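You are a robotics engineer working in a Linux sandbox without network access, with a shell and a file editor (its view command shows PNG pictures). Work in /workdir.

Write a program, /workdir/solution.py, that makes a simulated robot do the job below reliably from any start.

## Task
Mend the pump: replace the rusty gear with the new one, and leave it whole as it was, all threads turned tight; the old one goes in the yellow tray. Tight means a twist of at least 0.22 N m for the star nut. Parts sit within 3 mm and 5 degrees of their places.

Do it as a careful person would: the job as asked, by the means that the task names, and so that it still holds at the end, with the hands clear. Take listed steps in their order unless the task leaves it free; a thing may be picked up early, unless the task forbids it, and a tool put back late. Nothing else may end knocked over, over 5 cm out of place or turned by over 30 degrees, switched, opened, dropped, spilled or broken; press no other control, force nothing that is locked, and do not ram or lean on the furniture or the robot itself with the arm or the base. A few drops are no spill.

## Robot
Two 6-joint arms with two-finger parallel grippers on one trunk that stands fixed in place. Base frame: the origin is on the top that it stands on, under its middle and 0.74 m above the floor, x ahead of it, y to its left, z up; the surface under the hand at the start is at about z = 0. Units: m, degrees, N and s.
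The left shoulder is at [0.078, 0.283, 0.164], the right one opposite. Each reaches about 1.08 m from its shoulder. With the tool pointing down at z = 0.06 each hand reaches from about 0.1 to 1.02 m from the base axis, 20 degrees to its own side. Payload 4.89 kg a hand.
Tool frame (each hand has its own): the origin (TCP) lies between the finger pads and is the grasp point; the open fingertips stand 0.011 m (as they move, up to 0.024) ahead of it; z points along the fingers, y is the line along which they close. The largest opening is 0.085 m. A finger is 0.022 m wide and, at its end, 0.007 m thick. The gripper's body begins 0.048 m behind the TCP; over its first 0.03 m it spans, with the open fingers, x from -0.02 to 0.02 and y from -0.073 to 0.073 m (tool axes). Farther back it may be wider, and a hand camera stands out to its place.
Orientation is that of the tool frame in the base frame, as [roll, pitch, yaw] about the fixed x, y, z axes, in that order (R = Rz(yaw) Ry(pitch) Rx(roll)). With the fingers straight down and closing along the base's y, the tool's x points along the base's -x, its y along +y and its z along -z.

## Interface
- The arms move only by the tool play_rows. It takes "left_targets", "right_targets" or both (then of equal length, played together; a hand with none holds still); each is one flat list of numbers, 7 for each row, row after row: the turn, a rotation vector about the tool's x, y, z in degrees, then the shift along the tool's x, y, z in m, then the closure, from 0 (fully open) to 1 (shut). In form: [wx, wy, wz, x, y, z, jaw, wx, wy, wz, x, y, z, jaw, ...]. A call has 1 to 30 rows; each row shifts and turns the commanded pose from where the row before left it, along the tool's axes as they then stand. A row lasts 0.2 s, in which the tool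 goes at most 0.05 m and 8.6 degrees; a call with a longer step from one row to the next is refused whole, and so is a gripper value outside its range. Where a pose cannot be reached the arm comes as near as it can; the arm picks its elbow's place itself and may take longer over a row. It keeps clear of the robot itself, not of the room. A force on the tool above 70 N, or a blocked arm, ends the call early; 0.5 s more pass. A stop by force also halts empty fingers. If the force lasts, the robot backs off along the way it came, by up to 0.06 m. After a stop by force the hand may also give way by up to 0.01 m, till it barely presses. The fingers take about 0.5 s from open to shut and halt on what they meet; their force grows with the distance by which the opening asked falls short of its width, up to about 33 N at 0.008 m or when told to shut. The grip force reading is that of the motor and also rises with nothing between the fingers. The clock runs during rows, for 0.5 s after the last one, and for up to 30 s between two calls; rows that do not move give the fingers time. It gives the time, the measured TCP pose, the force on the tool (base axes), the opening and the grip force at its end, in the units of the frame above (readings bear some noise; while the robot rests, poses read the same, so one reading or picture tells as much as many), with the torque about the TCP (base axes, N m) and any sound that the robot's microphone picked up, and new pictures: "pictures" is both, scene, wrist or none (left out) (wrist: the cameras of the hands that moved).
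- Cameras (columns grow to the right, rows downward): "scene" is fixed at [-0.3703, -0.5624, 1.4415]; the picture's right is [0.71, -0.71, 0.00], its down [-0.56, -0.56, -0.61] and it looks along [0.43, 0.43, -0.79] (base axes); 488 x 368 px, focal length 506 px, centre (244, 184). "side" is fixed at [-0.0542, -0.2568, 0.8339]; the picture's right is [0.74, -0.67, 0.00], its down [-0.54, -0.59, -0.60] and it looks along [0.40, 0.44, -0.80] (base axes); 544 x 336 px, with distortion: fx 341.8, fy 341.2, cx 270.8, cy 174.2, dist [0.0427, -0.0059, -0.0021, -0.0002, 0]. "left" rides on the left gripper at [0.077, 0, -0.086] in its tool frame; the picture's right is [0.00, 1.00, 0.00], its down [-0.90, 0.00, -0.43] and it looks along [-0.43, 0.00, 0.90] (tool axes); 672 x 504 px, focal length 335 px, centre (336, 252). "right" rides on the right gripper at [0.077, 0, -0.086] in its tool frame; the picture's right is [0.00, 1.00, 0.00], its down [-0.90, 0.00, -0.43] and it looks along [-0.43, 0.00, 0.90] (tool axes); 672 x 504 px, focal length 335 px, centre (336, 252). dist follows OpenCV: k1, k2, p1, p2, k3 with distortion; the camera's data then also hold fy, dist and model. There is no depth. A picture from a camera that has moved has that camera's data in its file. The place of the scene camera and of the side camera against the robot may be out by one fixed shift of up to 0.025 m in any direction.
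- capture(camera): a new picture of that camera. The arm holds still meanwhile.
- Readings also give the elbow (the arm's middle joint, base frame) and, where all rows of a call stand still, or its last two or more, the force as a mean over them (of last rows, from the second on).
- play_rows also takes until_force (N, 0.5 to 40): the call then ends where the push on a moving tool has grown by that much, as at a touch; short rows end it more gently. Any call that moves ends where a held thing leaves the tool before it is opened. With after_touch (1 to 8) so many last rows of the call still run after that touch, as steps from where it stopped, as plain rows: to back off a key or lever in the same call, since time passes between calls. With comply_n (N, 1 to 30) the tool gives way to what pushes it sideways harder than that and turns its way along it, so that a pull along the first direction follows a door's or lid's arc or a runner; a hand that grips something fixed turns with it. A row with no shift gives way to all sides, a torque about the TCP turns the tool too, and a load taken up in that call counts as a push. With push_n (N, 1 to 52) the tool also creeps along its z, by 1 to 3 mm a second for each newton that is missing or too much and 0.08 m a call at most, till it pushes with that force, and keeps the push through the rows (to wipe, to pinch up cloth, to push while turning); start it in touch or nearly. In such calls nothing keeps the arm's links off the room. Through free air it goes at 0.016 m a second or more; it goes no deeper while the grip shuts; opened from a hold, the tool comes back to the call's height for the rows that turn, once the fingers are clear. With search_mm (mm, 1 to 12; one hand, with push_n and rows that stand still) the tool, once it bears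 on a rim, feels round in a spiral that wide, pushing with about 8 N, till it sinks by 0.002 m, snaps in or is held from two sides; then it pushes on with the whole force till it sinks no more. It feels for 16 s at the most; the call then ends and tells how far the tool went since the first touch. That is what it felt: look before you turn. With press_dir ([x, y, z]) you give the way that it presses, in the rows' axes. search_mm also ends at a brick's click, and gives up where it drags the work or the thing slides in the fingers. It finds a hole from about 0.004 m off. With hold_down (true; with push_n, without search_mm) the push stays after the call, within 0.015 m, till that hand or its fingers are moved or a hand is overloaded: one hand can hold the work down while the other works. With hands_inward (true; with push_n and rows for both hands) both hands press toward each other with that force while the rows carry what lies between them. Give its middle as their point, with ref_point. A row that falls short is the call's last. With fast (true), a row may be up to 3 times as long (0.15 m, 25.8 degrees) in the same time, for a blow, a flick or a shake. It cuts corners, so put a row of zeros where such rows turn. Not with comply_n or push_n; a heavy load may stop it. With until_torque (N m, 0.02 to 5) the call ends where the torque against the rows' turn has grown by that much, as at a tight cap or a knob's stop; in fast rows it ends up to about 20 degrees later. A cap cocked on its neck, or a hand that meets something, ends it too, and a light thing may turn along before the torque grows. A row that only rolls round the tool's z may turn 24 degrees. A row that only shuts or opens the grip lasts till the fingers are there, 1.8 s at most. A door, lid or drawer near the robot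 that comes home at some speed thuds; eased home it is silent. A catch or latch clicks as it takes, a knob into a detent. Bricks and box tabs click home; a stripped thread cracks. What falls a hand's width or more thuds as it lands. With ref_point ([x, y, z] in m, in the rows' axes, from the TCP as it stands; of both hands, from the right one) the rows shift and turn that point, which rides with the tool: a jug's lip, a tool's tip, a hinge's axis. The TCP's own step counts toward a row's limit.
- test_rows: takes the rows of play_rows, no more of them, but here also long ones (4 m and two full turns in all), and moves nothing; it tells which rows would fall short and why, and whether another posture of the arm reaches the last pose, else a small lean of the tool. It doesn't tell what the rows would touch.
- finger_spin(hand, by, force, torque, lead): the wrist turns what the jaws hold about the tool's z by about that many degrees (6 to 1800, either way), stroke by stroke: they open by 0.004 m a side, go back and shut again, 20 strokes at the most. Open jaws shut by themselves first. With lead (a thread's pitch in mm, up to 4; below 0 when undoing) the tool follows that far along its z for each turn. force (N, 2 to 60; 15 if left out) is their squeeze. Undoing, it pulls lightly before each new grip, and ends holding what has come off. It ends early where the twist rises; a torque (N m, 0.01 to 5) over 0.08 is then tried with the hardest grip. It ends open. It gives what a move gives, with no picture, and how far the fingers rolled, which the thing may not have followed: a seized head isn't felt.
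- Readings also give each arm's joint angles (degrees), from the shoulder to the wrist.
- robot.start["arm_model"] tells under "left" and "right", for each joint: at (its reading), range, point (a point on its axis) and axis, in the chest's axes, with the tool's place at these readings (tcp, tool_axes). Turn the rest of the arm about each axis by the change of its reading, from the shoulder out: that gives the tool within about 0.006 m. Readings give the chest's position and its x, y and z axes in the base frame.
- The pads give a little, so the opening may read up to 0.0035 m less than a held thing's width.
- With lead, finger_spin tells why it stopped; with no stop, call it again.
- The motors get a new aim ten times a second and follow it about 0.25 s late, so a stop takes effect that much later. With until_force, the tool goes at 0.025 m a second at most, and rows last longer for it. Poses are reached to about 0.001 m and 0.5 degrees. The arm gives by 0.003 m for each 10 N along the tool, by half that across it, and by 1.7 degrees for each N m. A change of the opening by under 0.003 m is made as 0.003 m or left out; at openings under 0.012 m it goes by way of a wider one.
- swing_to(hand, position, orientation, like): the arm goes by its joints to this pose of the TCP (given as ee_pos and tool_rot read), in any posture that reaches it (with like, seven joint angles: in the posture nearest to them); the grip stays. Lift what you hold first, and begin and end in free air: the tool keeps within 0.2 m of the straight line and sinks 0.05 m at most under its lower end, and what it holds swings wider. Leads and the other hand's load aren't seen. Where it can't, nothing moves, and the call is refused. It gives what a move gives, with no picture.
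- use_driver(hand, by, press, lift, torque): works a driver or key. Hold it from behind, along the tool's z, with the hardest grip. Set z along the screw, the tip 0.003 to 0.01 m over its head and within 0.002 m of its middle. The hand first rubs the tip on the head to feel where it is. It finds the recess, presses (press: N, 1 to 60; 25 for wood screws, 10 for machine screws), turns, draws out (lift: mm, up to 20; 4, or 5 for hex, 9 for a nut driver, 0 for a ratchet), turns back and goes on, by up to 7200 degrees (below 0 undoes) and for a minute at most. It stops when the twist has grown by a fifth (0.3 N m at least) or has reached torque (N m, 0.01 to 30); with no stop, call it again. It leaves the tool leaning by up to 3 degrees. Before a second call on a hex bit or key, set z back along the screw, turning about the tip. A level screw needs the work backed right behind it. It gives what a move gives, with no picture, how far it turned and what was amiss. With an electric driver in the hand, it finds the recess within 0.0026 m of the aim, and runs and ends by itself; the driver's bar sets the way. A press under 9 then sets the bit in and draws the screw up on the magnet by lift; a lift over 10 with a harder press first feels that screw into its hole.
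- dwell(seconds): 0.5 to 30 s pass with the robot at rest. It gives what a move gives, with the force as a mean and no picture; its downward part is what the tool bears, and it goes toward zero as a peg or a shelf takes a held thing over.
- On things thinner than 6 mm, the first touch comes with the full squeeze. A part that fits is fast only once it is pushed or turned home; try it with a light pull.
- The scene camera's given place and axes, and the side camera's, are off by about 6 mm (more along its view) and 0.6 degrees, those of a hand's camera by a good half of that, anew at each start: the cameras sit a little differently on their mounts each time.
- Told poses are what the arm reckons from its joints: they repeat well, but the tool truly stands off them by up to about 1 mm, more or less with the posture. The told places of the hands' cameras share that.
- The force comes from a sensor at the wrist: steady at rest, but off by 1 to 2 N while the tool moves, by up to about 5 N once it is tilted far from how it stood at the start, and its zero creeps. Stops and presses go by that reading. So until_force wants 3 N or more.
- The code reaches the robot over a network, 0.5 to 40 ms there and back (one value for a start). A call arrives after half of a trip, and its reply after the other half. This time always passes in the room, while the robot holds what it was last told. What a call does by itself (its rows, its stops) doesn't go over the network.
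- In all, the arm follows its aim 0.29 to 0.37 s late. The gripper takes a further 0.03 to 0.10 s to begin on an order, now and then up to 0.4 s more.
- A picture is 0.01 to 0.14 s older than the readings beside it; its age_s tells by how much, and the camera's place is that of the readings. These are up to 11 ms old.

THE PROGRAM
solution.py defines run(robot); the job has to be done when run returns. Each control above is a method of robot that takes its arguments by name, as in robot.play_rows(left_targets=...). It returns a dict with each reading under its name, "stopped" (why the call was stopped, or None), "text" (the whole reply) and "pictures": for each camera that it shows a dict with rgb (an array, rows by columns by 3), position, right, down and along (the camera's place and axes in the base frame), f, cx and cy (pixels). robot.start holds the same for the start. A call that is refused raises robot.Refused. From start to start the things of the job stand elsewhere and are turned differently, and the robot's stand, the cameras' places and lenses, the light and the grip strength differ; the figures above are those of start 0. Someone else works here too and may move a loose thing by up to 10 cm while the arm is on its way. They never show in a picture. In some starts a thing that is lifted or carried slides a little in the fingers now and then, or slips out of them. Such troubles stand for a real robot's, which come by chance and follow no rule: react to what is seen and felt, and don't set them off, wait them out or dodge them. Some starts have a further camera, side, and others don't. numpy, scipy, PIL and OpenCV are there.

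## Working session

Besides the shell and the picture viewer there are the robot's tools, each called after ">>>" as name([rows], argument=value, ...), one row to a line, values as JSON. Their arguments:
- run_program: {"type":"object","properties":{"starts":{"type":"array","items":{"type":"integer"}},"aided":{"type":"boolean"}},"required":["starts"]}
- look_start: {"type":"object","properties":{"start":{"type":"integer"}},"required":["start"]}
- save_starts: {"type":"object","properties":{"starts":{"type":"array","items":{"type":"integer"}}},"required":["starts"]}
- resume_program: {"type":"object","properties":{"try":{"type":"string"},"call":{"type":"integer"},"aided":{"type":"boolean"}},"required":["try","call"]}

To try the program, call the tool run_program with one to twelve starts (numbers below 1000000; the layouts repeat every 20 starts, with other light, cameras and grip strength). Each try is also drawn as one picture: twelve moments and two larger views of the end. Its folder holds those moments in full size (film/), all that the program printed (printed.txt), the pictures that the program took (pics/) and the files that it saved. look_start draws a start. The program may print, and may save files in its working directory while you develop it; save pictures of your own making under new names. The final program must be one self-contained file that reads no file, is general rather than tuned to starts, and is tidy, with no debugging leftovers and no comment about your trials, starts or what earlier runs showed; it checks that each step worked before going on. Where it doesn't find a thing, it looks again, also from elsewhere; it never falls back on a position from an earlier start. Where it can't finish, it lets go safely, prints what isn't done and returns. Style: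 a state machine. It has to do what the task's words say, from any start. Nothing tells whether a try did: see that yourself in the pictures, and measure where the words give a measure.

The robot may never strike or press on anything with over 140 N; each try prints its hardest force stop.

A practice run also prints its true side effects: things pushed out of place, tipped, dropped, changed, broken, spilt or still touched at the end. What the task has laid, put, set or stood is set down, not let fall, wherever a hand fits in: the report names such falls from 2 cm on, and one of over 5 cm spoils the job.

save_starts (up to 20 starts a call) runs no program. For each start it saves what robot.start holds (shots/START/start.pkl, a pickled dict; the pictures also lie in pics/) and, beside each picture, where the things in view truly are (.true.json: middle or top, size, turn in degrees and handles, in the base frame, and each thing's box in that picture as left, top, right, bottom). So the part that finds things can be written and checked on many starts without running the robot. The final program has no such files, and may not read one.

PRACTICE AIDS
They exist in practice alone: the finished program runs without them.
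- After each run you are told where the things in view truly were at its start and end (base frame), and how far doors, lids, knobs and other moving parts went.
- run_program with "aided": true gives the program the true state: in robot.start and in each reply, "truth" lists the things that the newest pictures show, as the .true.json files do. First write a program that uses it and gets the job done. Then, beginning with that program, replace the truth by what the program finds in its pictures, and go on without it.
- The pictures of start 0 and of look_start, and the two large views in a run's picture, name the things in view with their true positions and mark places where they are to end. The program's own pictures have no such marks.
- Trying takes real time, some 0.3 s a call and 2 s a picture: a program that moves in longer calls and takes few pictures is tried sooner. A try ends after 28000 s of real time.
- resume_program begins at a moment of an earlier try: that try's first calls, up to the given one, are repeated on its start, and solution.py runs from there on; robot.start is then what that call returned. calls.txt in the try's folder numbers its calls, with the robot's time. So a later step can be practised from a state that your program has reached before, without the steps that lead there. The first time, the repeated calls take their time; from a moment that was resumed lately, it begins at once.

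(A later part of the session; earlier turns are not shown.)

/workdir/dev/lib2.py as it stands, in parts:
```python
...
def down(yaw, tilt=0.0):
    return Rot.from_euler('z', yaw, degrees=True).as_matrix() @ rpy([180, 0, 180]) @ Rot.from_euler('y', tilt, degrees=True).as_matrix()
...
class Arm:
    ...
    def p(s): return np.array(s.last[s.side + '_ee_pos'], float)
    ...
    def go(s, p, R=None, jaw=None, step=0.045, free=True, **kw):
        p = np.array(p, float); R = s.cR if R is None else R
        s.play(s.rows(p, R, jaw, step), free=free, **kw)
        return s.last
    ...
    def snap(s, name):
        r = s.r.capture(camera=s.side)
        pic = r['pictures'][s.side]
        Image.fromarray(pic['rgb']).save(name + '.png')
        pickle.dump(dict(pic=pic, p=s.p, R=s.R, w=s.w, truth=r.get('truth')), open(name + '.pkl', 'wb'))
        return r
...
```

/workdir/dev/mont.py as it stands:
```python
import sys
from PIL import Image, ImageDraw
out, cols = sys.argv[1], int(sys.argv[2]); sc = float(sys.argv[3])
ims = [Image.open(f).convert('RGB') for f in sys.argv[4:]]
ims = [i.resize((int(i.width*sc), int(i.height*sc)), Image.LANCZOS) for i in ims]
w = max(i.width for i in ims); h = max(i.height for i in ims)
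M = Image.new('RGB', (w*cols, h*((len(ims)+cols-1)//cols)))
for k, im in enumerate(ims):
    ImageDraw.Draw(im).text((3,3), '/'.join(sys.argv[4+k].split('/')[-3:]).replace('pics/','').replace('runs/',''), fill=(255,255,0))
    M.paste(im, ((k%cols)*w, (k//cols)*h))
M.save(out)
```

>>> run_program(starts=[1,2,3,17], aided=true)

```text
start 1: the program ran to its end; ended at 35 s after 33 calls; force stops 0; side effects: none; picture: runs/011_start1/film.png
truly, at the start (base frame, m): drive gear middle [0.145, 0.168, 0.063], turned -90.0 degrees; new gear middle [0.175, -0.064, 0.02], turned 48.0 degrees; bearing plate middle [0.145, 0.15, 0.055], turned -90.0 degrees; pump cover middle [0.145, 0.15, 0.069], turned -90.0 degrees; star nut middle [0.145, 0.201, 0.089], turned -90.0 degrees; star nut middle [0.145, 0.099, 0.089], turned -90.0 degrees; yellow tray top [0.165, -0.21, 0.004], turned -90.0 degrees; leaflet middle [0.388, 0.226, 0.133], turned -91.0 degrees; repair tool box lid middle [0.489, -0.28, 0.167], turned to -0.0 degrees (shut 0.0, open 105.0); repair tool box middle [0.49, -0.28, 0.062], turned -90.0 degrees
truly, at the end (base frame, m): drive gear middle [0.145, 0.168, 0.063], turned -90.0 degrees; new gear middle [0.175, -0.064, 0.02], turned 48.0 degrees; bearing plate middle [0.145, 0.15, 0.055], turned -90.0 degrees; pump cover middle [0.145, 0.15, 0.069], turned -90.0 degrees; star nut middle [0.145, 0.201, 0.089], turned -90.0 degrees; star nut middle [0.145, 0.099, 0.089], turned -90.0 degrees; yellow tray top [0.165, -0.21, 0.004], turned -90.0 degrees; worn parts tray middle [0.165, -0.21, 0.013], turned -90.0 degrees; leaflet middle [0.388, 0.226, 0.133], turned -91.0 degrees; repair tool box lid middle [0.489, -0.28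, 0.167], turned to -0.0 degrees (shut 0.0, open 105.0)
truly, parts that move: repair tool box lid turns from 0 (shut) to 105 (open) degrees: -0 at the start, -0 to -0 on the way, -0 at the end
0.168, 0.063], 'size': [0.041, 0.041, 0.066], 'yaw': -90.0, 'tilt': 0, 'foot_top_z': [0.03, 0.096]}, {'name': 'new gear', 'centre': [0.175, -0.064, 0.02], 'size': [0.041, 0.041, 0.04], 'yaw': 48.0, 'tilt': 0, 'foot_top_z': [0.0, 0.04]}, {'name': 'bearing plate', 'centre': [0.145, 0.15, 0.055], 'size': [0.13, 0.058, 0.01], 'yaw': -90.0, 'tilt': 0, 'foot_top_z': [0.05, 0.06]}, {'name': 'pump cover', 'centre': [0.145, 0.15, 0.069], 'size': [0.13, 0.058, 0.018], 'yaw': -90.0, 'tilt': 0, 'foot_top_z': [0.06, 0.078]}, {'name': 'star nut', 'centre': [0.145, 0.201, 0.089], 'size': [0.041, 0.036, 0.022], 'yaw': -90.0, 'tilt': 0, 'foot_top_z': [0.078, 0.1]}, {'name': 'star nut', 'centre': [0.145, 0.099, 0.089], 'size': [0.041, 0.036, 0.022], 'yaw': -90.0, 'tilt': 0, 'foot_top_z': [0.078, 0.1]}, {'name': 'yellow tray', 'top': [0.165, -0.21, 0.004], 'size': [0.154, 0.114], 'yaw': -90.0}, {'name': 'leaflet', 'centre': [0.388, 0.226, 0.133], 'size': [0.42, 0.193, 0.265], 'yaw': -91.0, 'tilt': 0, 'foot_top_z': [0.0, 0.265]}]}
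gear [0.175, -0.064, 0.02] 180 {'stopped': None, 'text': 'every row is in reach', 'every row is in reach': '', 'truth': [{'name': 'drive gear', 'centre': [0.145, 0.168, 0.063], 'size': [0.041, 0.041, 0.066], 'yaw': -90.0, 'tilt': 0, 'foot_top_z': [0.03, 0.096]}, {'name': 'new gear', 'centre': [0.175, -0.064, 0.02], 'size': [0.041, 0.041, 0.04], 'yaw': 48.0, 'tilt': 0, 'foot_top_z': [0.0, 0.04]}, {'name': 'bearing plate', 'centre': [0.145, 0.15, 0.055], 'size': [0.13, 0.058, 0.01], 'yaw': -90.0, 'tilt': 0, 'foot_top_z': [0.05, 0.06]}, {'name': 'pump cover', 'centre': [0.145, 0.15, 0.069], 'size': [0.13, 0.058, 0.018], 'yaw': -90.0, 'tilt': 0, 'foot_top_z': [0.06, 0.078]}, {'name': 'star nut', 'centre': [0.145, 0.201, 0.089], 'size': [0.041, 0.036, 0.022], 'yaw': -90.0, 'tilt': 0, 'foot_top_z': [0.078, 0.1]}, {'name': 'star nut', 'centre': [0.145, 0.099, 0.089], 'size': [0.041, 0.036, 0.022], 'yaw': -90.0, 'tilt': 0, 'foot_top_z': [0.078, 0.1]}, {'name': 'yellow tray', 'top': [0.165, -0.21, 0.004], 'size': [0.154, 0.114], 'yaw': -90.0}, {'name': 'leaflet', 'centre': [0.388, 0.226, 0.133], 'size': [0.42, 0.193, 0.265], 'yaw': -91.0, 'tilt': 0, 'foot_top_z': [0.0, 0.265]}]}
tray [0.165, -0.21, 0.013] 0 every row is in reach
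tray [0.165, -0.21, 0.013] 45 every row is in reach
tray [0.165, -0.21, 0.013] 90 every row is in reach
tray [0.165, -0.21, 0.013] 135 every row is in reach
tray [0.165, -0.21, 0.013] 180 every row is in reach
real 47.58935213088989

start 2: the program ran to its end; ended at 33 s after 33 calls; force stops 0; side effects: none; picture: runs/011_start2/film.png
truly, at the start (base frame, m): drive gear middle [0.195, 0.168, 0.063], turned -90.0 degrees; new gear middle [0.05, 0.134, 0.02], turned 25.0 degrees; bearing plate middle [0.195, 0.15, 0.055], turned -90.0 degrees; pump cover middle [0.195, 0.15, 0.069], turned -90.0 degrees; star nut middle [0.195, 0.201, 0.089], turned -90.0 degrees; star nut middle [0.195, 0.099, 0.089], turned -90.0 degrees; yellow tray top [0.215, -0.21, 0.004], turned -90.0 degrees; repair tool box lid middle [0.539, -0.28, 0.167], turned to -0.0 degrees (shut 0.0, open 105.0); repair tool box middle [0.54, -0.28, 0.062], turned -90.0 degrees; leaflet middle [0.436, 0.271, 0.133], turned -98.0 degrees
truly, at the end (base frame, m): drive gear middle [0.195, 0.168, 0.063], turned -90.0 degrees; new gear middle [0.05, 0.134, 0.02], turned 25.0 degrees; bearing plate middle [0.195, 0.15, 0.055], turned -90.0 degrees; pump cover middle [0.195, 0.15, 0.069], turned -90.0 degrees; star nut middle [0.195, 0.201, 0.089], turned -90.0 degrees; star nut middle [0.195, 0.099, 0.089], turned -90.0 degrees; yellow tray top [0.215, -0.21, 0.004], turned -90.0 degrees; leaflet middle [0.436, 0.271, 0.133], turned -98.0 degrees
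truly, parts that move: repair tool box lid turns from 0 (shut) to 105 (open) degrees: -0 at the start, -0 to -0 on the way, -0 at the end
0.195, 0.168, 0.063], 'size': [0.041, 0.041, 0.066], 'yaw': -90.0, 'tilt': 0, 'foot_top_z': [0.03, 0.096]}, {'name': 'new gear', 'centre': [0.05, 0.134, 0.02], 'size': [0.041, 0.041, 0.04], 'yaw': 25.0, 'tilt': 0, 'foot_top_z': [0.0, 0.04]}, {'name': 'bearing plate', 'centre': [0.195, 0.15, 0.055], 'size': [0.13, 0.058, 0.01], 'yaw': -90.0, 'tilt': 0, 'foot_top_z': [0.05, 0.06]}, {'name': 'pump cover', 'centre': [0.195, 0.15, 0.069], 'size': [0.13, 0.058, 0.018], 'yaw': -90.0, 'tilt': 0, 'foot_top_z': [0.06, 0.078]}, {'name': 'star nut', 'centre': [0.195, 0.201, 0.089], 'size': [0.041, 0.036, 0.022], 'yaw': -90.0, 'tilt': 0, 'foot_top_z': [0.078, 0.1]}, {'name': 'star nut', 'centre': [0.195, 0.099, 0.089], 'size': [0.041, 0.036, 0.022], 'yaw': -90.0, 'tilt': 0, 'foot_top_z': [0.078, 0.1]}, {'name': 'yellow tray', 'top': [0.215, -0.21, 0.004], 'size': [0.154, 0.114], 'yaw': -90.0}, {'name': 'leaflet', 'centre': [0.436, 0.271, 0.133], 'size': [0.42, 0.193, 0.265], 'yaw': -98.0, 'tilt': 0, 'foot_top_z': [0.0, 0.265]}]}
gear [0.05, 0.134, 0.02] 180 {'stopped': None, 'text': 'every row is in reach', 'every row is in reach': '', 'truth': [{'name': 'drive gear', 'centre': [0.195, 0.168, 0.063], 'size': [0.041, 0.041, 0.066], 'yaw': -90.0, 'tilt': 0, 'foot_top_z': [0.03, 0.096]}, {'name': 'new gear', 'centre': [0.05, 0.134, 0.02], 'size': [0.041, 0.041, 0.04], 'yaw': 25.0, 'tilt': 0, 'foot_top_z': [0.0, 0.04]}, {'name': 'bearing plate', 'centre': [0.195, 0.15, 0.055], 'size': [0.13, 0.058, 0.01], 'yaw': -90.0, 'tilt': 0, 'foot_top_z': [0.05, 0.06]}, {'name': 'pump cover', 'centre': [0.195, 0.15, 0.069], 'size': [0.13, 0.058, 0.018], 'yaw': -90.0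, 'tilt': 0, 'foot_top_z': [0.06, 0.078]}, {'name': 'star nut', 'centre': [0.195, 0.201, 0.089], 'size': [0.041, 0.036, 0.022], 'yaw': -90.0, 'tilt': 0, 'foot_top_z': [0.078, 0.1]}, {'name': 'star nut', 'centre': [0.195, 0.099, 0.089], 'size': [0.041, 0.036, 0.022], 'yaw': -90.0, 'tilt': 0, 'foot_top_z': [0.078, 0.1]}, {'name': 'yellow tray', 'top': [0.215, -0.21, 0.004], 'size': [0.154, 0.114], 'yaw': -90.0}, {'name': 'leaflet', 'centre': [0.436, 0.271, 0.133], 'size': [0.42, 0.193, 0.265], 'yaw': -98.0, 'tilt': 0, 'foot_top_z': [0.0, 0.265]}]}
tray [0.215, -0.21, 0.013] 0 every row is in reach
tray [0.215, -0.21, 0.013] 45 every row is in reach
tray [0.215, -0.21, 0.013] 90 every row is in reach
tray [0.215, -0.21, 0.013] 135 every row is in reach
tray [0.215, -0.21, 0.013] 180 every row is in reach
real 47.1824414730072

start 3: the program ran to its end; ended at 36 s after 33 calls; force stops 0; side effects: none; picture: runs/011_start3/film.png
truly, at the start (base frame, m): drive gear middle [0.195, 0.168, 0.063], turned -90.0 degrees; new gear middle [0.059, 0.118, 0.02], turned -6.0 degrees; bearing plate middle [0.195, 0.15, 0.055], turned -90.0 degrees; pump cover middle [0.195, 0.15, 0.069], turned -90.0 degrees; star nut middle [0.195, 0.201, 0.089], turned -90.0 degrees; star nut middle [0.195, 0.099, 0.089], turned -90.0 degrees; yellow tray top [0.215, -0.21, 0.004], turned -90.0 degrees; repair tool box lid middle [0.539, -0.28, 0.167], turned to -0.0 degrees (shut 0.0, open 105.0); repair tool box middle [0.54, -0.28, 0.062], turned -90.0 degrees; leaflet middle [0.379, 0.161, 0.133], turned -82.0 degrees; worn parts tray middle [0.215, -0.21, 0.013], turned -90.0 degrees
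truly, at the end (base frame, m): drive gear middle [0.195, 0.168, 0.063], turned -90.0 degrees; new gear middle [0.059, 0.118, 0.02], turned -6.0 degrees; bearing plate middle [0.195, 0.15, 0.055], turned -90.0 degrees; pump cover middle [0.195, 0.15, 0.069], turned -90.0 degrees; star nut middle [0.195, 0.201, 0.089], turned -90.0 degrees; star nut middle [0.195, 0.099, 0.089], turned -90.0 degrees; yellow tray top [0.215, -0.21, 0.004], turned -90.0 degrees; leaflet middle [0.379, 0.161, 0.133], turned -82.0 degrees
truly, parts that move: repair tool box lid turns from 0 (shut) to 105 (open) degrees: -0 at the start, -0 to -0 on the way, -0 at the end
5, 0.168, 0.063], 'size': [0.041, 0.041, 0.066], 'yaw': -90.0, 'tilt': 0, 'foot_top_z': [0.03, 0.096]}, {'name': 'new gear', 'centre': [0.059, 0.118, 0.02], 'size': [0.041, 0.041, 0.04], 'yaw': -6.0, 'tilt': 0, 'foot_top_z': [0.0, 0.04]}, {'name': 'bearing plate', 'centre': [0.195, 0.15, 0.055], 'size': [0.13, 0.058, 0.01], 'yaw': -90.0, 'tilt': 0, 'foot_top_z': [0.05, 0.06]}, {'name': 'pump cover', 'centre': [0.195, 0.15, 0.069], 'size': [0.13, 0.058, 0.018], 'yaw': -90.0, 'tilt': 0, 'foot_top_z': [0.06, 0.078]}, {'name': 'star nut', 'centre': [0.195, 0.201, 0.089], 'size': [0.041, 0.036, 0.022], 'yaw': -90.0, 'tilt': 0, 'foot_top_z': [0.078, 0.1]}, {'name': 'star nut', 'centre': [0.195, 0.099, 0.089], 'size': [0.041, 0.036, 0.022], 'yaw': -90.0, 'tilt': 0, 'foot_top_z': [0.078, 0.1]}, {'name': 'yellow tray', 'top': [0.215, -0.21, 0.004], 'size': [0.154, 0.114], 'yaw': -90.0}, {'name': 'leaflet', 'centre': [0.379, 0.161, 0.133], 'size': [0.42, 0.193, 0.265], 'yaw': -82.0, 'tilt': 0, 'foot_top_z': [0.0, 0.265]}]}
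gear [0.059, 0.118, 0.02] 180 {'stopped': None, 'text': 'every row is in reach', 'every row is in reach': '', 'truth': [{'name': 'drive gear', 'centre': [0.195, 0.168, 0.063], 'size': [0.041, 0.041, 0.066], 'yaw': -90.0, 'tilt': 0, 'foot_top_z': [0.03, 0.096]}, {'name': 'new gear', 'centre': [0.059, 0.118, 0.02], 'size': [0.041, 0.041, 0.04], 'yaw': -6.0, 'tilt': 0, 'foot_top_z': [0.0, 0.04]}, {'name': 'bearing plate', 'centre': [0.195, 0.15, 0.055], 'size': [0.13, 0.058, 0.01], 'yaw': -90.0, 'tilt': 0, 'foot_top_z': [0.05, 0.06]}, {'name': 'pump cover', 'centre': [0.195, 0.15, 0.069], 'size': [0.13, 0.058, 0.018], 'yaw': -90.0, 'tilt': 0, 'foot_top_z': [0.06, 0.078]}, {'name': 'star nut', 'centre': [0.195, 0.201, 0.089], 'size': [0.041, 0.036, 0.022], 'yaw': -90.0, 'tilt': 0, 'foot_top_z': [0.078, 0.1]}, {'name': 'star nut', 'centre': [0.195, 0.099, 0.089], 'size': [0.041, 0.036, 0.022], 'yaw': -90.0, 'tilt': 0, 'foot_top_z': [0.078, 0.1]}, {'name': 'yellow tray', 'top': [0.215, -0.21, 0.004], 'size': [0.154, 0.114], 'yaw': -90.0}, {'name': 'leaflet', 'centre': [0.379, 0.161, 0.133], 'size': [0.42, 0.193, 0.265], 'yaw': -82.0, 'tilt': 0, 'foot_top_z': [0.0, 0.265]}]}
tray [0.215, -0.21, 0.013] 0 every row is in reach
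tray [0.215, -0.21, 0.013] 45 every row is in reach
tray [0.215, -0.21, 0.013] 90 every row is in reach
tray [0.215, -0.21, 0.013] 135 every row is in reach
tray [0.215, -0.21, 0.013] 180 every row is in reach
real 49.27223014831543

start 17: the program ran to its end; ended at 33 s after 33 calls; force stops 0; side effects: none; picture: runs/011_start17/film.png
truly, at the start (base frame, m): drive gear middle [0.145, 0.168, 0.063], turned -90.0 degrees; new gear middle [-0.009, -0.097, 0.02], turned -178.0 degrees; bearing plate middle [0.145, 0.15, 0.055], turned -90.0 degrees; pump cover middle [0.145, 0.15, 0.069], turned -90.0 degrees; star nut middle [0.145, 0.201, 0.089], turned -90.0 degrees; star nut middle [0.145, 0.099, 0.089], turned -90.0 degrees; yellow tray top [0.165, -0.21, 0.004], turned -90.0 degrees; leaflet middle [0.403, 0.238, 0.133], turned -76.0 degrees; repair tool box lid middle [0.489, -0.28, 0.167], turned to -0.0 degrees (shut 0.0, open 105.0)
truly, at the end (base frame, m): drive gear middle [0.145, 0.168, 0.063], turned -90.0 degrees; new gear middle [-0.009, -0.097, 0.02], turned -178.0 degrees; bearing plate middle [0.145, 0.15, 0.055], turned -90.0 degrees; pump cover middle [0.145, 0.15, 0.069], turned -90.0 degrees; star nut middle [0.145, 0.201, 0.089], turned -90.0 degrees; star nut middle [0.145, 0.099, 0.089], turned -90.0 degrees; yellow tray top [0.165, -0.21, 0.004], turned -90.0 degrees; worn parts tray middle [0.165, -0.21, 0.013], turned -90.0 degrees
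truly, parts that move: repair tool box lid turns from 0 (shut) to 105 (open) degrees: -0 at the start, -0 to -0 on the way, -0 at the end
0, 'foot_top_z': [0.06, 0.078]}, {'name': 'star nut', 'centre': [0.145, 0.201, 0.089], 'size': [0.041, 0.036, 0.022], 'yaw': -90.0, 'tilt': 0, 'foot_top_z': [0.078, 0.1]}, {'name': 'star nut', 'centre': [0.145, 0.099, 0.089], 'size': [0.041, 0.036, 0.022], 'yaw': -90.0, 'tilt': 0, 'foot_top_z': [0.078, 0.1]}, {'name': 'yellow tray', 'top': [0.165, -0.21, 0.004], 'size': [0.154, 0.114], 'yaw': -90.0}, {'name': 'leaflet', 'centre': [0.403, 0.238, 0.133], 'size': [0.42, 0.193, 0.265], 'yaw': -76.0, 'tilt': 0, 'foot_top_z': [0.0, 0.265]}]}
gear [-0.009, -0.097, 0.02] 180 {'stopped': None, 'text': "right hand would fall short: row 2 (row 2: the arm would meet the robot's body; short by 0.016 m and 0.0 degrees; no clear posture reaches the last pose from here; it does with the tool turned by [30.0, 0.0, 0.0] degrees about the base axes)", 'right hand would fall short': "row 2 (row 2: the arm would meet the robot's body; short by 0.016 m and 0.0 degrees; no clear posture reaches the last pose from here; it does with the tool turned by [30.0, 0.0, 0.0] degrees about the base axes)", 'truth': [{'name': 'drive gear', 'centre': [0.145, 0.168, 0.063], 'size': [0.041, 0.041, 0.066], 'yaw': -90.0, 'tilt': 0, 'foot_top_z': [0.03, 0.096]}, {'name': 'new gear', 'centre': [-0.009, -0.097, 0.02], 'size': [0.041, 0.041, 0.04], 'yaw': -178.0, 'tilt': 0, 'foot_top_z': [0.0, 0.04]}, {'name': 'bearing plate', 'centre': [0.145, 0.15, 0.055], 'size': [0.13, 0.058, 0.01], 'yaw': -90.0, 'tilt': 0, 'foot_top_z': [0.05, 0.06]}, {'name': 'pump cover', 'centre': [0.145, 0.15, 0.069], 'size': [0.13, 0.058, 0.018], 'yaw': -90.0, 'tilt': 0, 'foot_top_z': [0.06, 0.078]},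 {'name': 'star nut', 'centre': [0.145, 0.201, 0.089], 'size': [0.041, 0.036, 0.022], 'yaw': -90.0, 'tilt': 0, 'foot_top_z': [0.078, 0.1]}, {'name': 'star nut', 'centre': [0.145, 0.099, 0.089], 'size': [0.041, 0.036, 0.022], 'yaw': -90.0, 'tilt': 0, 'foot_top_z': [0.078, 0.1]}, {'name': 'yellow tray', 'top': [0.165, -0.21, 0.004], 'size': [0.154, 0.114], 'yaw': -90.0}, {'name': 'leaflet', 'centre': [0.403, 0.238, 0.133], 'size': [0.42, 0.193, 0.265], 'yaw': -76.0, 'tilt': 0, 'foot_top_z': [0.0, 0.265]}]}
tray [0.165, -0.21, 0.013] 0 every row is in reach
tray [0.165, -0.21, 0.013] 45 every row is in reach
tray [0.165, -0.21, 0.013] 90 every row is in reach
tray [0.165, -0.21, 0.013] 135 every row is in reach
tray [0.165, -0.21, 0.013] 180 every row is in reach
  big innovation [49.4    68.8945 10.1161]
real 46.42805242538452
```

```bash
cd /workdir; ls runs; for d in runs/01[1-4]*; do echo $d; cut -c1-420 $d/printed.txt; done
```

```text
002_start0
003_start0
004_start0
005_start0
006_start0
007_start0
008_start0
009_start0
010_start0
011_start1
011_start17
011_start2
011_start3
runs/011_start1
left [-110.2, 3.2, 0.0, 63.7, 66.5, 89.9, -10.2] [0.0193 0.9196 0.4998]
[ 0.2699 -0.107   0.4094] [46.6, -4.2, 0.0, 83.6, 60.0, 107.3, -40.3]
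[0.2393 0.083  0.4092] [61.4, 20.6, 0.0, 54.0, 51.6, 102.0, -26.0]
  big innovation [  8.5    -88.0078   0.0915]
[0.2285 0.2048 0.4094] [66.7, 51.3, 0.0, 1.3, 29.2, 100.0, -21.3]
  big innovation [ 0.757  -7.7719 -0.6931]
gear [0.175, -0.064, 0.02] 0 {'stopped': None, 'text': 'every row is in reach', 'every row is in reach': '', 'truth': [{'name': 'drive gear', 'centre': [0.145, 0.168, 0.063], 'size': [0.041, 0.041, 0.066], 'yaw': -90.0, 'tilt': 0, 'foot_top_z': [0.03, 0.096]}, {'name': 'new gear', 'centre': [0.175, -0.064, 0.02], 'size': [0.041, 0.041, 0.04], 'yaw': 48.0, 'tilt': 0, 'foot_top_z': [0.0, 0.04]}, {'name': 'bearing plate
gear [0.175, -0.064, 0.02] 45 {'stopped': None, 'text': 'every row is in reach', 'every row is in reach': '', 'truth': [{'name': 'drive gear', 'centre': [0.145, 0.168, 0.063], 'size': [0.041, 0.041, 0.066], 'yaw': -90.0, 'tilt': 0, 'foot_top_z': [0.03, 0.096]}, {'name': 'new gear', 'centre': [0.175, -0.064, 0.02], 'size': [0.041, 0.041, 0.04], 'yaw': 48.0, 'tilt': 0, 'foot_top_z': [0.0, 0.04]}, {'name': 'bearing plat
gear [0.175, -0.064, 0.02] 90 {'stopped': None, 'text': 'every row is in reach', 'every row is in reach': '', 'truth': [{'name': 'drive gear', 'centre': [0.145, 0.168, 0.063], 'size': [0.041, 0.041, 0.066], 'yaw': -90.0, 'tilt': 0, 'foot_top_z': [0.03, 0.096]}, {'name': 'new gear', 'centre': [0.175, -0.064, 0.02], 'size': [0.041, 0.041, 0.04], 'yaw': 48.0, 'tilt': 0, 'foot_top_z': [0.0, 0.04]}, {'name': 'bearing plat
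gear [0.175, -0.064, 0.02] 135 {'stopped': None, 'text': 'every row is in reach', 'every row is in reach': '', 'truth': [{'name': 'drive gear', 'centre': [0.145, 0.168, 0.063], 'size': [0.041, 0.041, 0.066], 'yaw': -90.0, 'tilt': 0, 'foot_top_z': [0.03, 0.096]}, {'name': 'new gear', 'centre': [0.175, -0.064, 0.02], 'size': [0.041, 0.041, 0.04], 'yaw': 48.0, 'tilt': 0, 'foot_top_z': [0.0, 0.04]}, {'name': 'bearing pla
gear [0.175, -0.064, 0.02] 180 {'stopped': None, 'text': 'every row is in reach', 'every row is in reach': '', 'truth': [{'name': 'drive gear', 'centre': [0.145, 0.168, 0.063], 'size': [0.041, 0.041, 0.066], 'yaw': -90.0, 'tilt': 0, 'foot_top_z': [0.03, 0.096]}, {'name': 'new gear', 'centre': [0.175, -0.064, 0.02], 'size': [0.041, 0.041, 0.04], 'yaw': 48.0, 'tilt': 0, 'foot_top_z': [0.0, 0.04]}, {'name': 'bearing pla
tray [0.165, -0.21, 0.013] 0 every row is in reach
tray [0.165, -0.21, 0.013] 45 every row is in reach
tray [0.165, -0.21, 0.013] 90 every row is in reach
tray [0.165, -0.21, 0.013] 135 every row is in reach
tray [0.165, -0.21, 0.013] 180 every row is in reach
real 47.58935213088989
runs/011_start17
left [-110.1, 3.2, 0.0, 63.6, 66.7, 90.0, -10.2] [0.0193 0.9202 0.5002]
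[ 0.2701 -0.1072  0.4092] [46.5, -4.4, 0.0, 83.8, 60.3, 107.1, -40.7]
[0.2391 0.083  0.4086] [61.4, 20.4, 0.0, 54.3, 52.0, 102.1, -26.2]
  big innovation [  8.6    -88.5078  -0.3085]
[0.2286 0.2043 0.409 ] [66.7, 50.7, 0.0, 2.7, 29.9, 99.9, -21.2]
  big innovation [ 0.557  -7.7719 -1.0931]
gear [-0.009, -0.097, 0.02] 0 {'stopped': None, 'text': "right hand would fall short: row 2 (row 2: the arm would meet the robot's body; short by 0.016 m and 0.0 degrees; no clear posture reaches the last pose from here; it does with the tool turned by [30.0, 0.0, 0.0] degrees about the base axes)", 'right hand would fall short': "row 2 (row 2: the arm would meet the robot's body; short by 0.016 m and 0.0 degrees; no
gear [-0.009, -0.097, 0.02] 45 {'stopped': None, 'text': "right hand would fall short: row 1, 2 (row 1: the arm would meet the robot's body; short by 0.074 m and 12.0 degrees; another posture of the arm reaches the last pose)", 'right hand would fall short': "row 1, 2 (row 1: the arm would meet the robot's body; short by 0.074 m and 12.0 degrees; another posture of the arm reaches the last pose)", 'truth': [{'name': 
gear [-0.009, -0.097, 0.02] 90 {'stopped': None, 'text': 'every row is in reach', 'every row is in reach': '', 'truth': [{'name': 'drive gear', 'centre': [0.145, 0.168, 0.063], 'size': [0.041, 0.041, 0.066], 'yaw': -90.0, 'tilt': 0, 'foot_top_z': [0.03, 0.096]}, {'name': 'new gear', 'centre': [-0.009, -0.097, 0.02], 'size': [0.041, 0.041, 0.04], 'yaw': -178.0, 'tilt': 0, 'foot_top_z': [0.0, 0.04]}, {'name': 'bearing 
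gear [-0.009, -0.097, 0.02] 135 {'stopped': None, 'text': 'every row is in reach', 'every row is in reach': '', 'truth': [{'name': 'drive gear', 'centre': [0.145, 0.168, 0.063], 'size': [0.041, 0.041, 0.066], 'yaw': -90.0, 'tilt': 0, 'foot_top_z': [0.03, 0.096]}, {'name': 'new gear', 'centre': [-0.009, -0.097, 0.02], 'size': [0.041, 0.041, 0.04], 'yaw': -178.0, 'tilt': 0, 'foot_top_z': [0.0, 0.04]}, {'name': 'bearing
gear [-0.009, -0.097, 0.02] 180 {'stopped': None, 'text': "right hand would fall short: row 2 (row 2: the arm would meet the robot's body; short by 0.016 m and 0.0 degrees; no clear posture reaches the last pose from here; it does with the tool turned by [30.0, 0.0, 0.0] degrees about the base axes)", 'right hand would fall short': "row 2 (row 2: the arm would meet the robot's body; short by 0.016 m and 0.0 degrees; 
tray [0.165, -0.21, 0.013] 0 every row is in reach
tray [0.165, -0.21, 0.013] 45 every row is in reach
tray [0.165, -0.21, 0.013] 90 every row is in reach
tray [0.165, -0.21, 0.013] 135 every row is in reach
tray [0.165, -0.21, 0.013] 180 every row is in reach
  big innovation [49.4    68.8945 10.1161]
real 46.42805242538452
runs/011_start2
left [-110.0, 3.4, 0.0, 63.4, 66.6, 90.0, -10.1] [0.02  0.921 0.501]
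[ 0.2701 -0.1074  0.4097] [46.7, -4.3, 0.0, 83.6, 60.1, 107.3, -40.6]
[0.2402 0.0832 0.4094] [61.3, 20.7, 0.0, 53.8, 51.6, 102.1, -26.4]
  big innovation [  8.3    -88.0078  -0.0085]
[0.2283 0.2048 0.4093] [66.7, 51.4, 0.0, 1.2, 29.2, 99.8, -21.4]
  big innovation [ 0.657  -7.9719  0.0069]
gear [0.05, 0.134, 0.02] 0 {'stopped': None, 'text': 'every row is in reach', 'every row is in reach': '', 'truth': [{'name': 'drive gear', 'centre': [0.195, 0.168, 0.063], 'size': [0.041, 0.041, 0.066], 'yaw': -90.0, 'tilt': 0, 'foot_top_z': [0.03, 0.096]}, {'name': 'new gear', 'centre': [0.05, 0.134, 0.02], 'size': [0.041, 0.041, 0.04], 'yaw': 25.0, 'tilt': 0, 'foot_top_z': [0.0, 0.04]}, {'name': 'bearing plate', '
gear [0.05, 0.134, 0.02] 45 {'stopped': None, 'text': 'every row is in reach', 'every row is in reach': '', 'truth': [{'name': 'drive gear', 'centre': [0.195, 0.168, 0.063], 'size': [0.041, 0.041, 0.066], 'yaw': -90.0, 'tilt': 0, 'foot_top_z': [0.03, 0.096]}, {'name': 'new gear', 'centre': [0.05, 0.134, 0.02], 'size': [0.041, 0.041, 0.04], 'yaw': 25.0, 'tilt': 0, 'foot_top_z': [0.0, 0.04]}, {'name': 'bearing plate', 
gear [0.05, 0.134, 0.02] 90 {'stopped': None, 'text': 'every row is in reach', 'every row is in reach': '', 'truth': [{'name': 'drive gear', 'centre': [0.195, 0.168, 0.063], 'size': [0.041, 0.041, 0.066], 'yaw': -90.0, 'tilt': 0, 'foot_top_z': [0.03, 0.096]}, {'name': 'new gear', 'centre': [0.05, 0.134, 0.02], 'size': [0.041, 0.041, 0.04], 'yaw': 25.0, 'tilt': 0, 'foot_top_z': [0.0, 0.04]}, {'name': 'bearing plate', 
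gear [0.05, 0.134, 0.02] 135 {'stopped': None, 'text': 'every row is in reach', 'every row is in reach': '', 'truth': [{'name': 'drive gear', 'centre': [0.195, 0.168, 0.063], 'size': [0.041, 0.041, 0.066], 'yaw': -90.0, 'tilt': 0, 'foot_top_z': [0.03, 0.096]}, {'name': 'new gear', 'centre': [0.05, 0.134, 0.02], 'size': [0.041, 0.041, 0.04], 'yaw': 25.0, 'tilt': 0, 'foot_top_z': [0.0, 0.04]}, {'name': 'bearing plate',
gear [0.05, 0.134, 0.02] 180 {'stopped': None, 'text': 'every row is in reach', 'every row is in reach': '', 'truth': [{'name': 'drive gear', 'centre': [0.195, 0.168, 0.063], 'size': [0.041, 0.041, 0.066], 'yaw': -90.0, 'tilt': 0, 'foot_top_z': [0.03, 0.096]}, {'name': 'new gear', 'centre': [0.05, 0.134, 0.02], 'size': [0.041, 0.041, 0.04], 'yaw': 25.0, 'tilt': 0, 'foot_top_z': [0.0, 0.04]}, {'name': 'bearing plate',
tray [0.215, -0.21, 0.013] 0 every row is in reach
tray [0.215, -0.21, 0.013] 45 every row is in reach
tray [0.215, -0.21, 0.013] 90 every row is in reach
tray [0.215, -0.21, 0.013] 135 every row is in reach
tray [0.215, -0.21, 0.013] 180 every row is in reach
real 47.1824414730072
runs/011_start3
left [-109.9, 3.2, 0.0, 63.7, 66.7, 90.1, -10.0] [0.0212 0.9199 0.5004]
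[ 0.2695 -0.1073  0.41  ] [46.6, -4.5, 0.0, 83.7, 60.2, 107.2, -40.5]
[0.2399 0.0828 0.4092] [61.3, 20.4, 0.0, 54.3, 52.1, 101.9, -26.3]
  big innovation [  8.9    -88.6078  -0.1085]
[0.2289 0.2042 0.4092] [66.6, 49.7, 0.0, 4.5, 31.0, 99.8, -21.3]
  big innovation [ 0.657  -8.4719 -0.7931]
gear [0.059, 0.118, 0.02] 0 {'stopped': None, 'text': 'every row is in reach', 'every row is in reach': '', 'truth': [{'name': 'drive gear', 'centre': [0.195, 0.168, 0.063], 'size': [0.041, 0.041, 0.066], 'yaw': -90.0, 'tilt': 0, 'foot_top_z': [0.03, 0.096]}, {'name': 'new gear', 'centre': [0.059, 0.118, 0.02], 'size': [0.041, 0.041, 0.04], 'yaw': -6.0, 'tilt': 0, 'foot_top_z': [0.0, 0.04]}, {'name': 'bearing plate',
gear [0.059, 0.118, 0.02] 45 {'stopped': None, 'text': 'every row is in reach', 'every row is in reach': '', 'truth': [{'name': 'drive gear', 'centre': [0.195, 0.168, 0.063], 'size': [0.041, 0.041, 0.066], 'yaw': -90.0, 'tilt': 0, 'foot_top_z': [0.03, 0.096]}, {'name': 'new gear', 'centre': [0.059, 0.118, 0.02], 'size': [0.041, 0.041, 0.04], 'yaw': -6.0, 'tilt': 0, 'foot_top_z': [0.0, 0.04]}, {'name': 'bearing plate'
gear [0.059, 0.118, 0.02] 90 {'stopped': None, 'text': 'every row is in reach', 'every row is in reach': '', 'truth': [{'name': 'drive gear', 'centre': [0.195, 0.168, 0.063], 'size': [0.041, 0.041, 0.066], 'yaw': -90.0, 'tilt': 0, 'foot_top_z': [0.03, 0.096]}, {'name': 'new gear', 'centre': [0.059, 0.118, 0.02], 'size': [0.041, 0.041, 0.04], 'yaw': -6.0, 'tilt': 0, 'foot_top_z': [0.0, 0.04]}, {'name': 'bearing plate'
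gear [0.059, 0.118, 0.02] 135 {'stopped': None, 'text': 'every row is in reach', 'every row is in reach': '', 'truth': [{'name': 'drive gear', 'centre': [0.195, 0.168, 0.063], 'size': [0.041, 0.041, 0.066], 'yaw': -90.0, 'tilt': 0, 'foot_top_z': [0.03, 0.096]}, {'name': 'new gear', 'centre': [0.059, 0.118, 0.02], 'size': [0.041, 0.041, 0.04], 'yaw': -6.0, 'tilt': 0, 'foot_top_z': [0.0, 0.04]}, {'name': 'bearing plate
gear [0.059, 0.118, 0.02] 180 {'stopped': None, 'text': 'every row is in reach', 'every row is in reach': '', 'truth': [{'name': 'drive gear', 'centre': [0.195, 0.168, 0.063], 'size': [0.041, 0.041, 0.066], 'yaw': -90.0, 'tilt': 0, 'foot_top_z': [0.03, 0.096]}, {'name': 'new gear', 'centre': [0.059, 0.118, 0.02], 'size': [0.041, 0.041, 0.04], 'yaw': -6.0, 'tilt': 0, 'foot_top_z': [0.0, 0.04]}, {'name': 'bearing plate
tray [0.215, -0.21, 0.013] 0 every row is in reach
tray [0.215, -0.21, 0.013] 45 every row is in reach
tray [0.215, -0.21, 0.013] 90 every row is in reach
tray [0.215, -0.21, 0.013] 135 every row is in reach
tray [0.215, -0.21, 0.013] 180 every row is in reach
real 49.27223014831543
```

```bash
cd /workdir; python3 dev/mont.py v/m.png 4 0.6 $(for s in 1 3 17; do for n in o0 o1 o2 o3 a0 a1 a2 g0; do echo runs/011_start$s/$n.png; done; done)
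```

```text
(no output)
```

View /workdir/v/m.png

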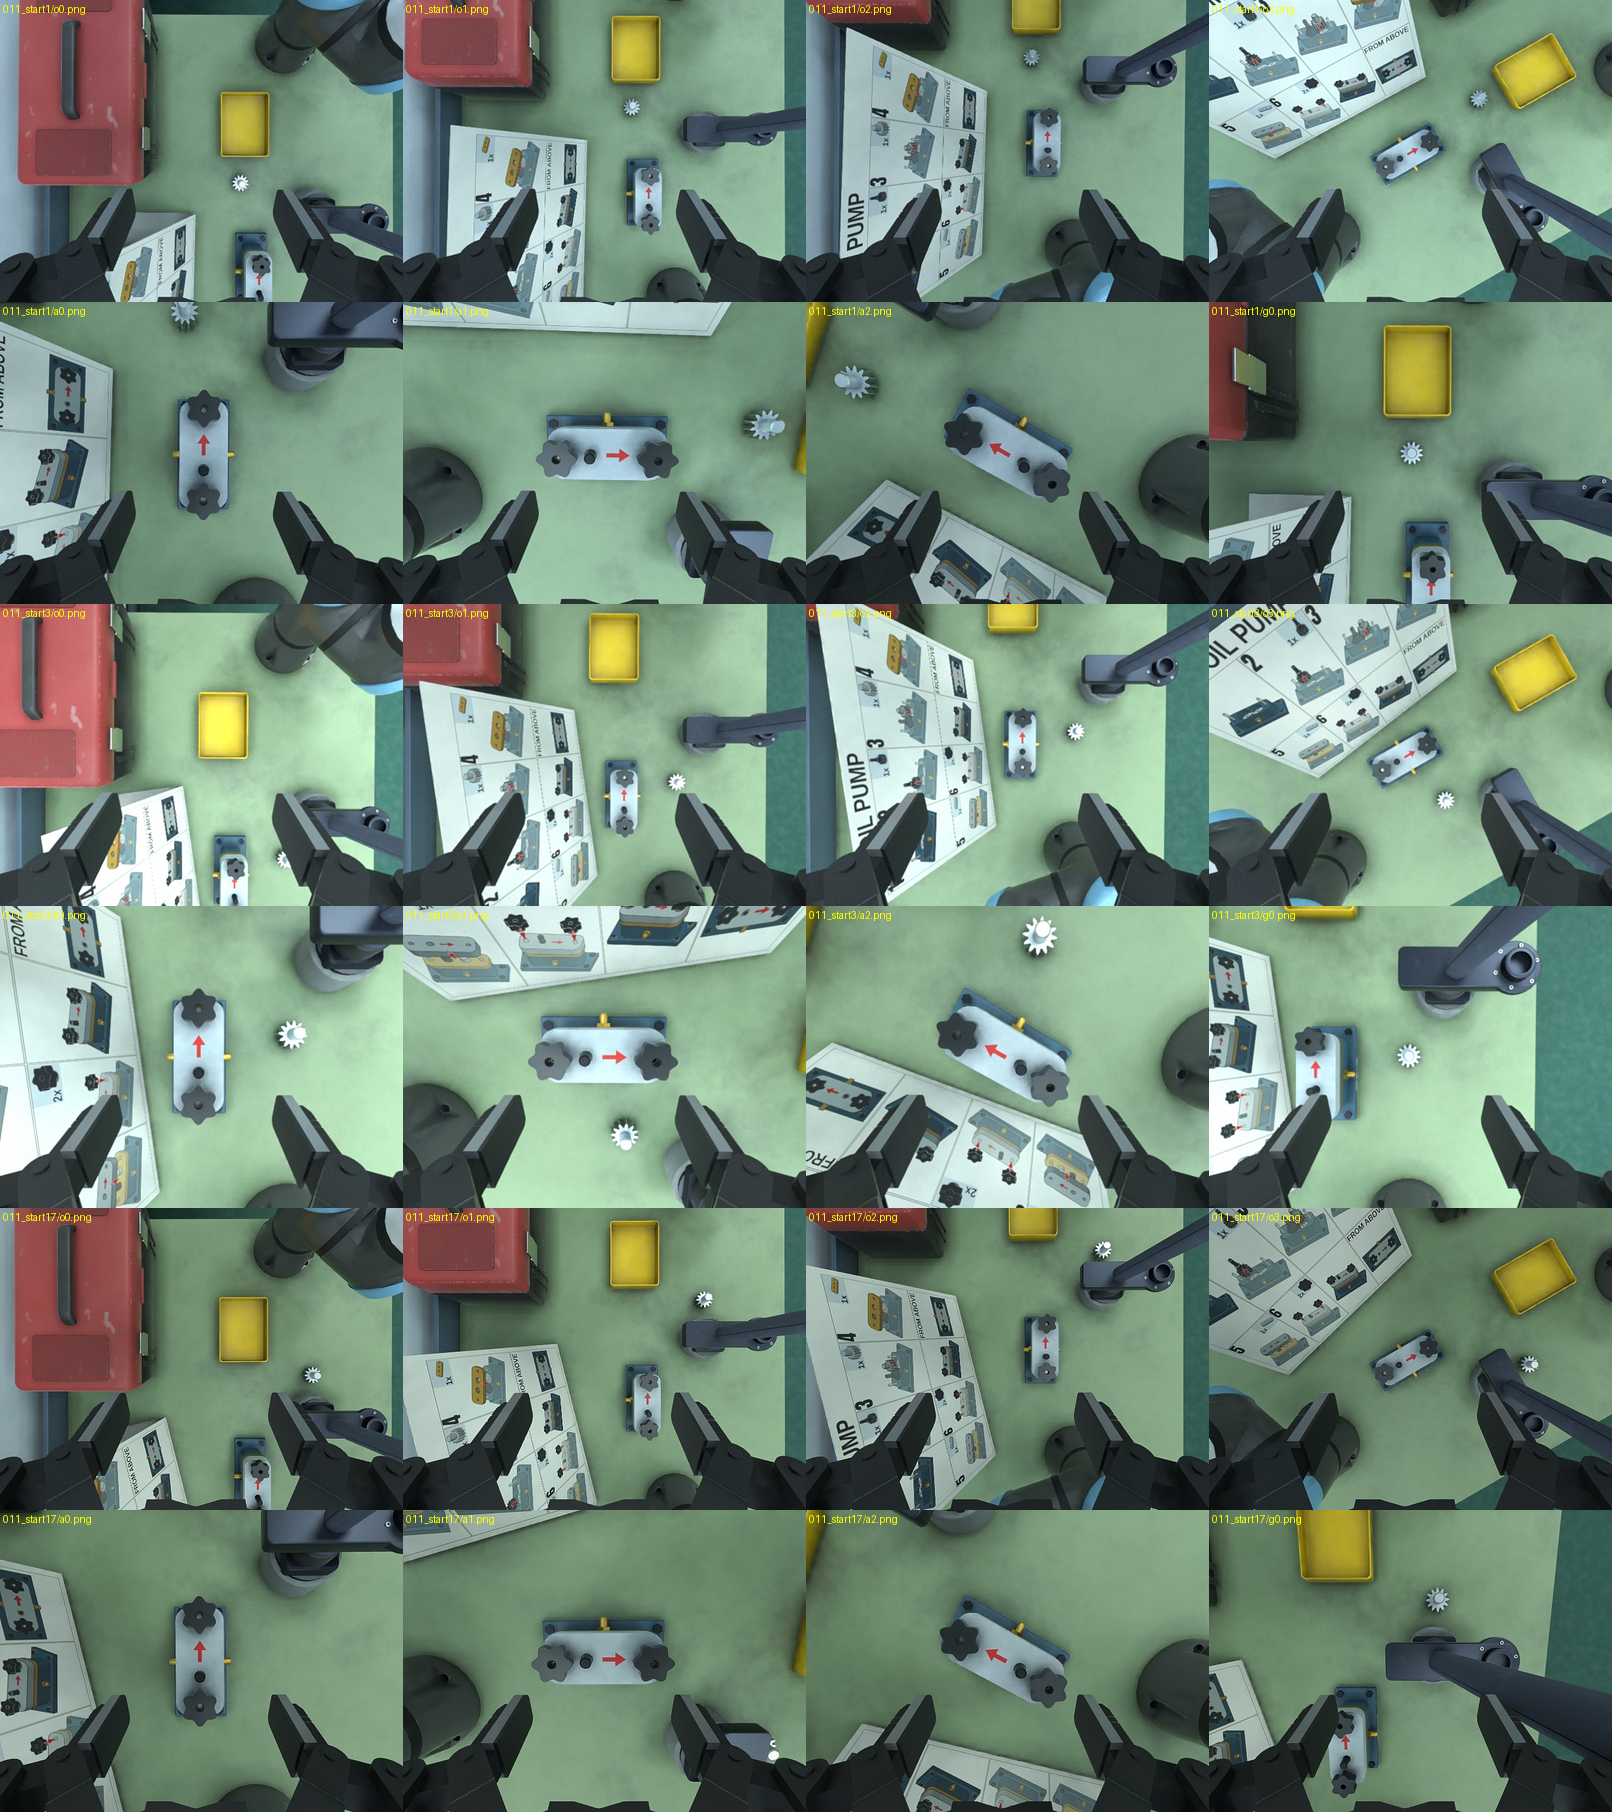

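```bash
cd /workdir; cat dev/lib2.py > solution.py; cat >> solution.py <<'EOF'
def view(target, dist, yaw, tilt):
    R = down(yaw, tilt)
    along = R @ np.array([-0.43, 0, 0.903])
    cam = np.array(target) - dist * along
    return cam - R @ np.array([0.077, 0, -0.086]), R
def run(robot):
    t0=time.time()
    a = Arm(robot, 'right'); l = Arm(robot,'left')
    l.go([*l.p[:2],0.48]); l.go([0.4,0.7,0.5],down(45)); l.go([0.02,0.92,0.5],down(100))
    a.last=l.last; a.go([*a.p[:2],0.42])
    th={}
    for k,(x,y,tl) in enumerate([(0.44,-0.03,15),(0.24,-0.10,20),(0.20,0.14,5),(0.42,0.14,0)]):
        a.go([x,y,0.41],down(90,tl)); r=a.snap('o%d'%k)
        for t in r['truth']: th[t['name']]=t
    c=np.array(th['pump cover']['centre']); c[2]=0.078
    a.go([*c[:2],0.38]); a.go(*view(c,0.22,90,25.5)); a.snap('a0')
    for k,y in enumerate((210,150,30,90)):
        a.go([*c[:2],0.18],down(y)); a.snap('a%d'%(k+1))
    def test(p,yaw,extra=[]):
        rows=a.rows(np.array([p[0],p[1],a.cp[2]]),down(yaw),step=1,turn=300)
        rows.append([0,0,0,0,0,a.cp[2]-p[2],0])
        r=robot.test_rows(right_targets=[float(v) for x in rows+extra for v in x])
        return 'ok' if 'every row' in r['text'] else r['text'][28:100]
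    out=[]
    for dy in (-0.051,0.051):
        out.append(test([c[0],c[1]+dy,0.11],90,[[0,0,60,0,0,0,0.5],[0,0,-90,0,0,0,0.5],[0,0,-90,0,0,0,0.5]]))
    g=th['new gear']['centre']; t=th['worn parts tray']['centre']
    out.append(test([g[0],g[1],0.047],90)); out.append(test([t[0],t[1],0.05],90))
    print(out)
    a.go([*c[:2],0.26]); a.go([g[0],g[1],0.26]); a.snap('g0'); a.go([g[0],g[1],0.16]); a.snap('g1')
    print('real',round(time.time()-t0))
EOF
```

```text
(no output)
```

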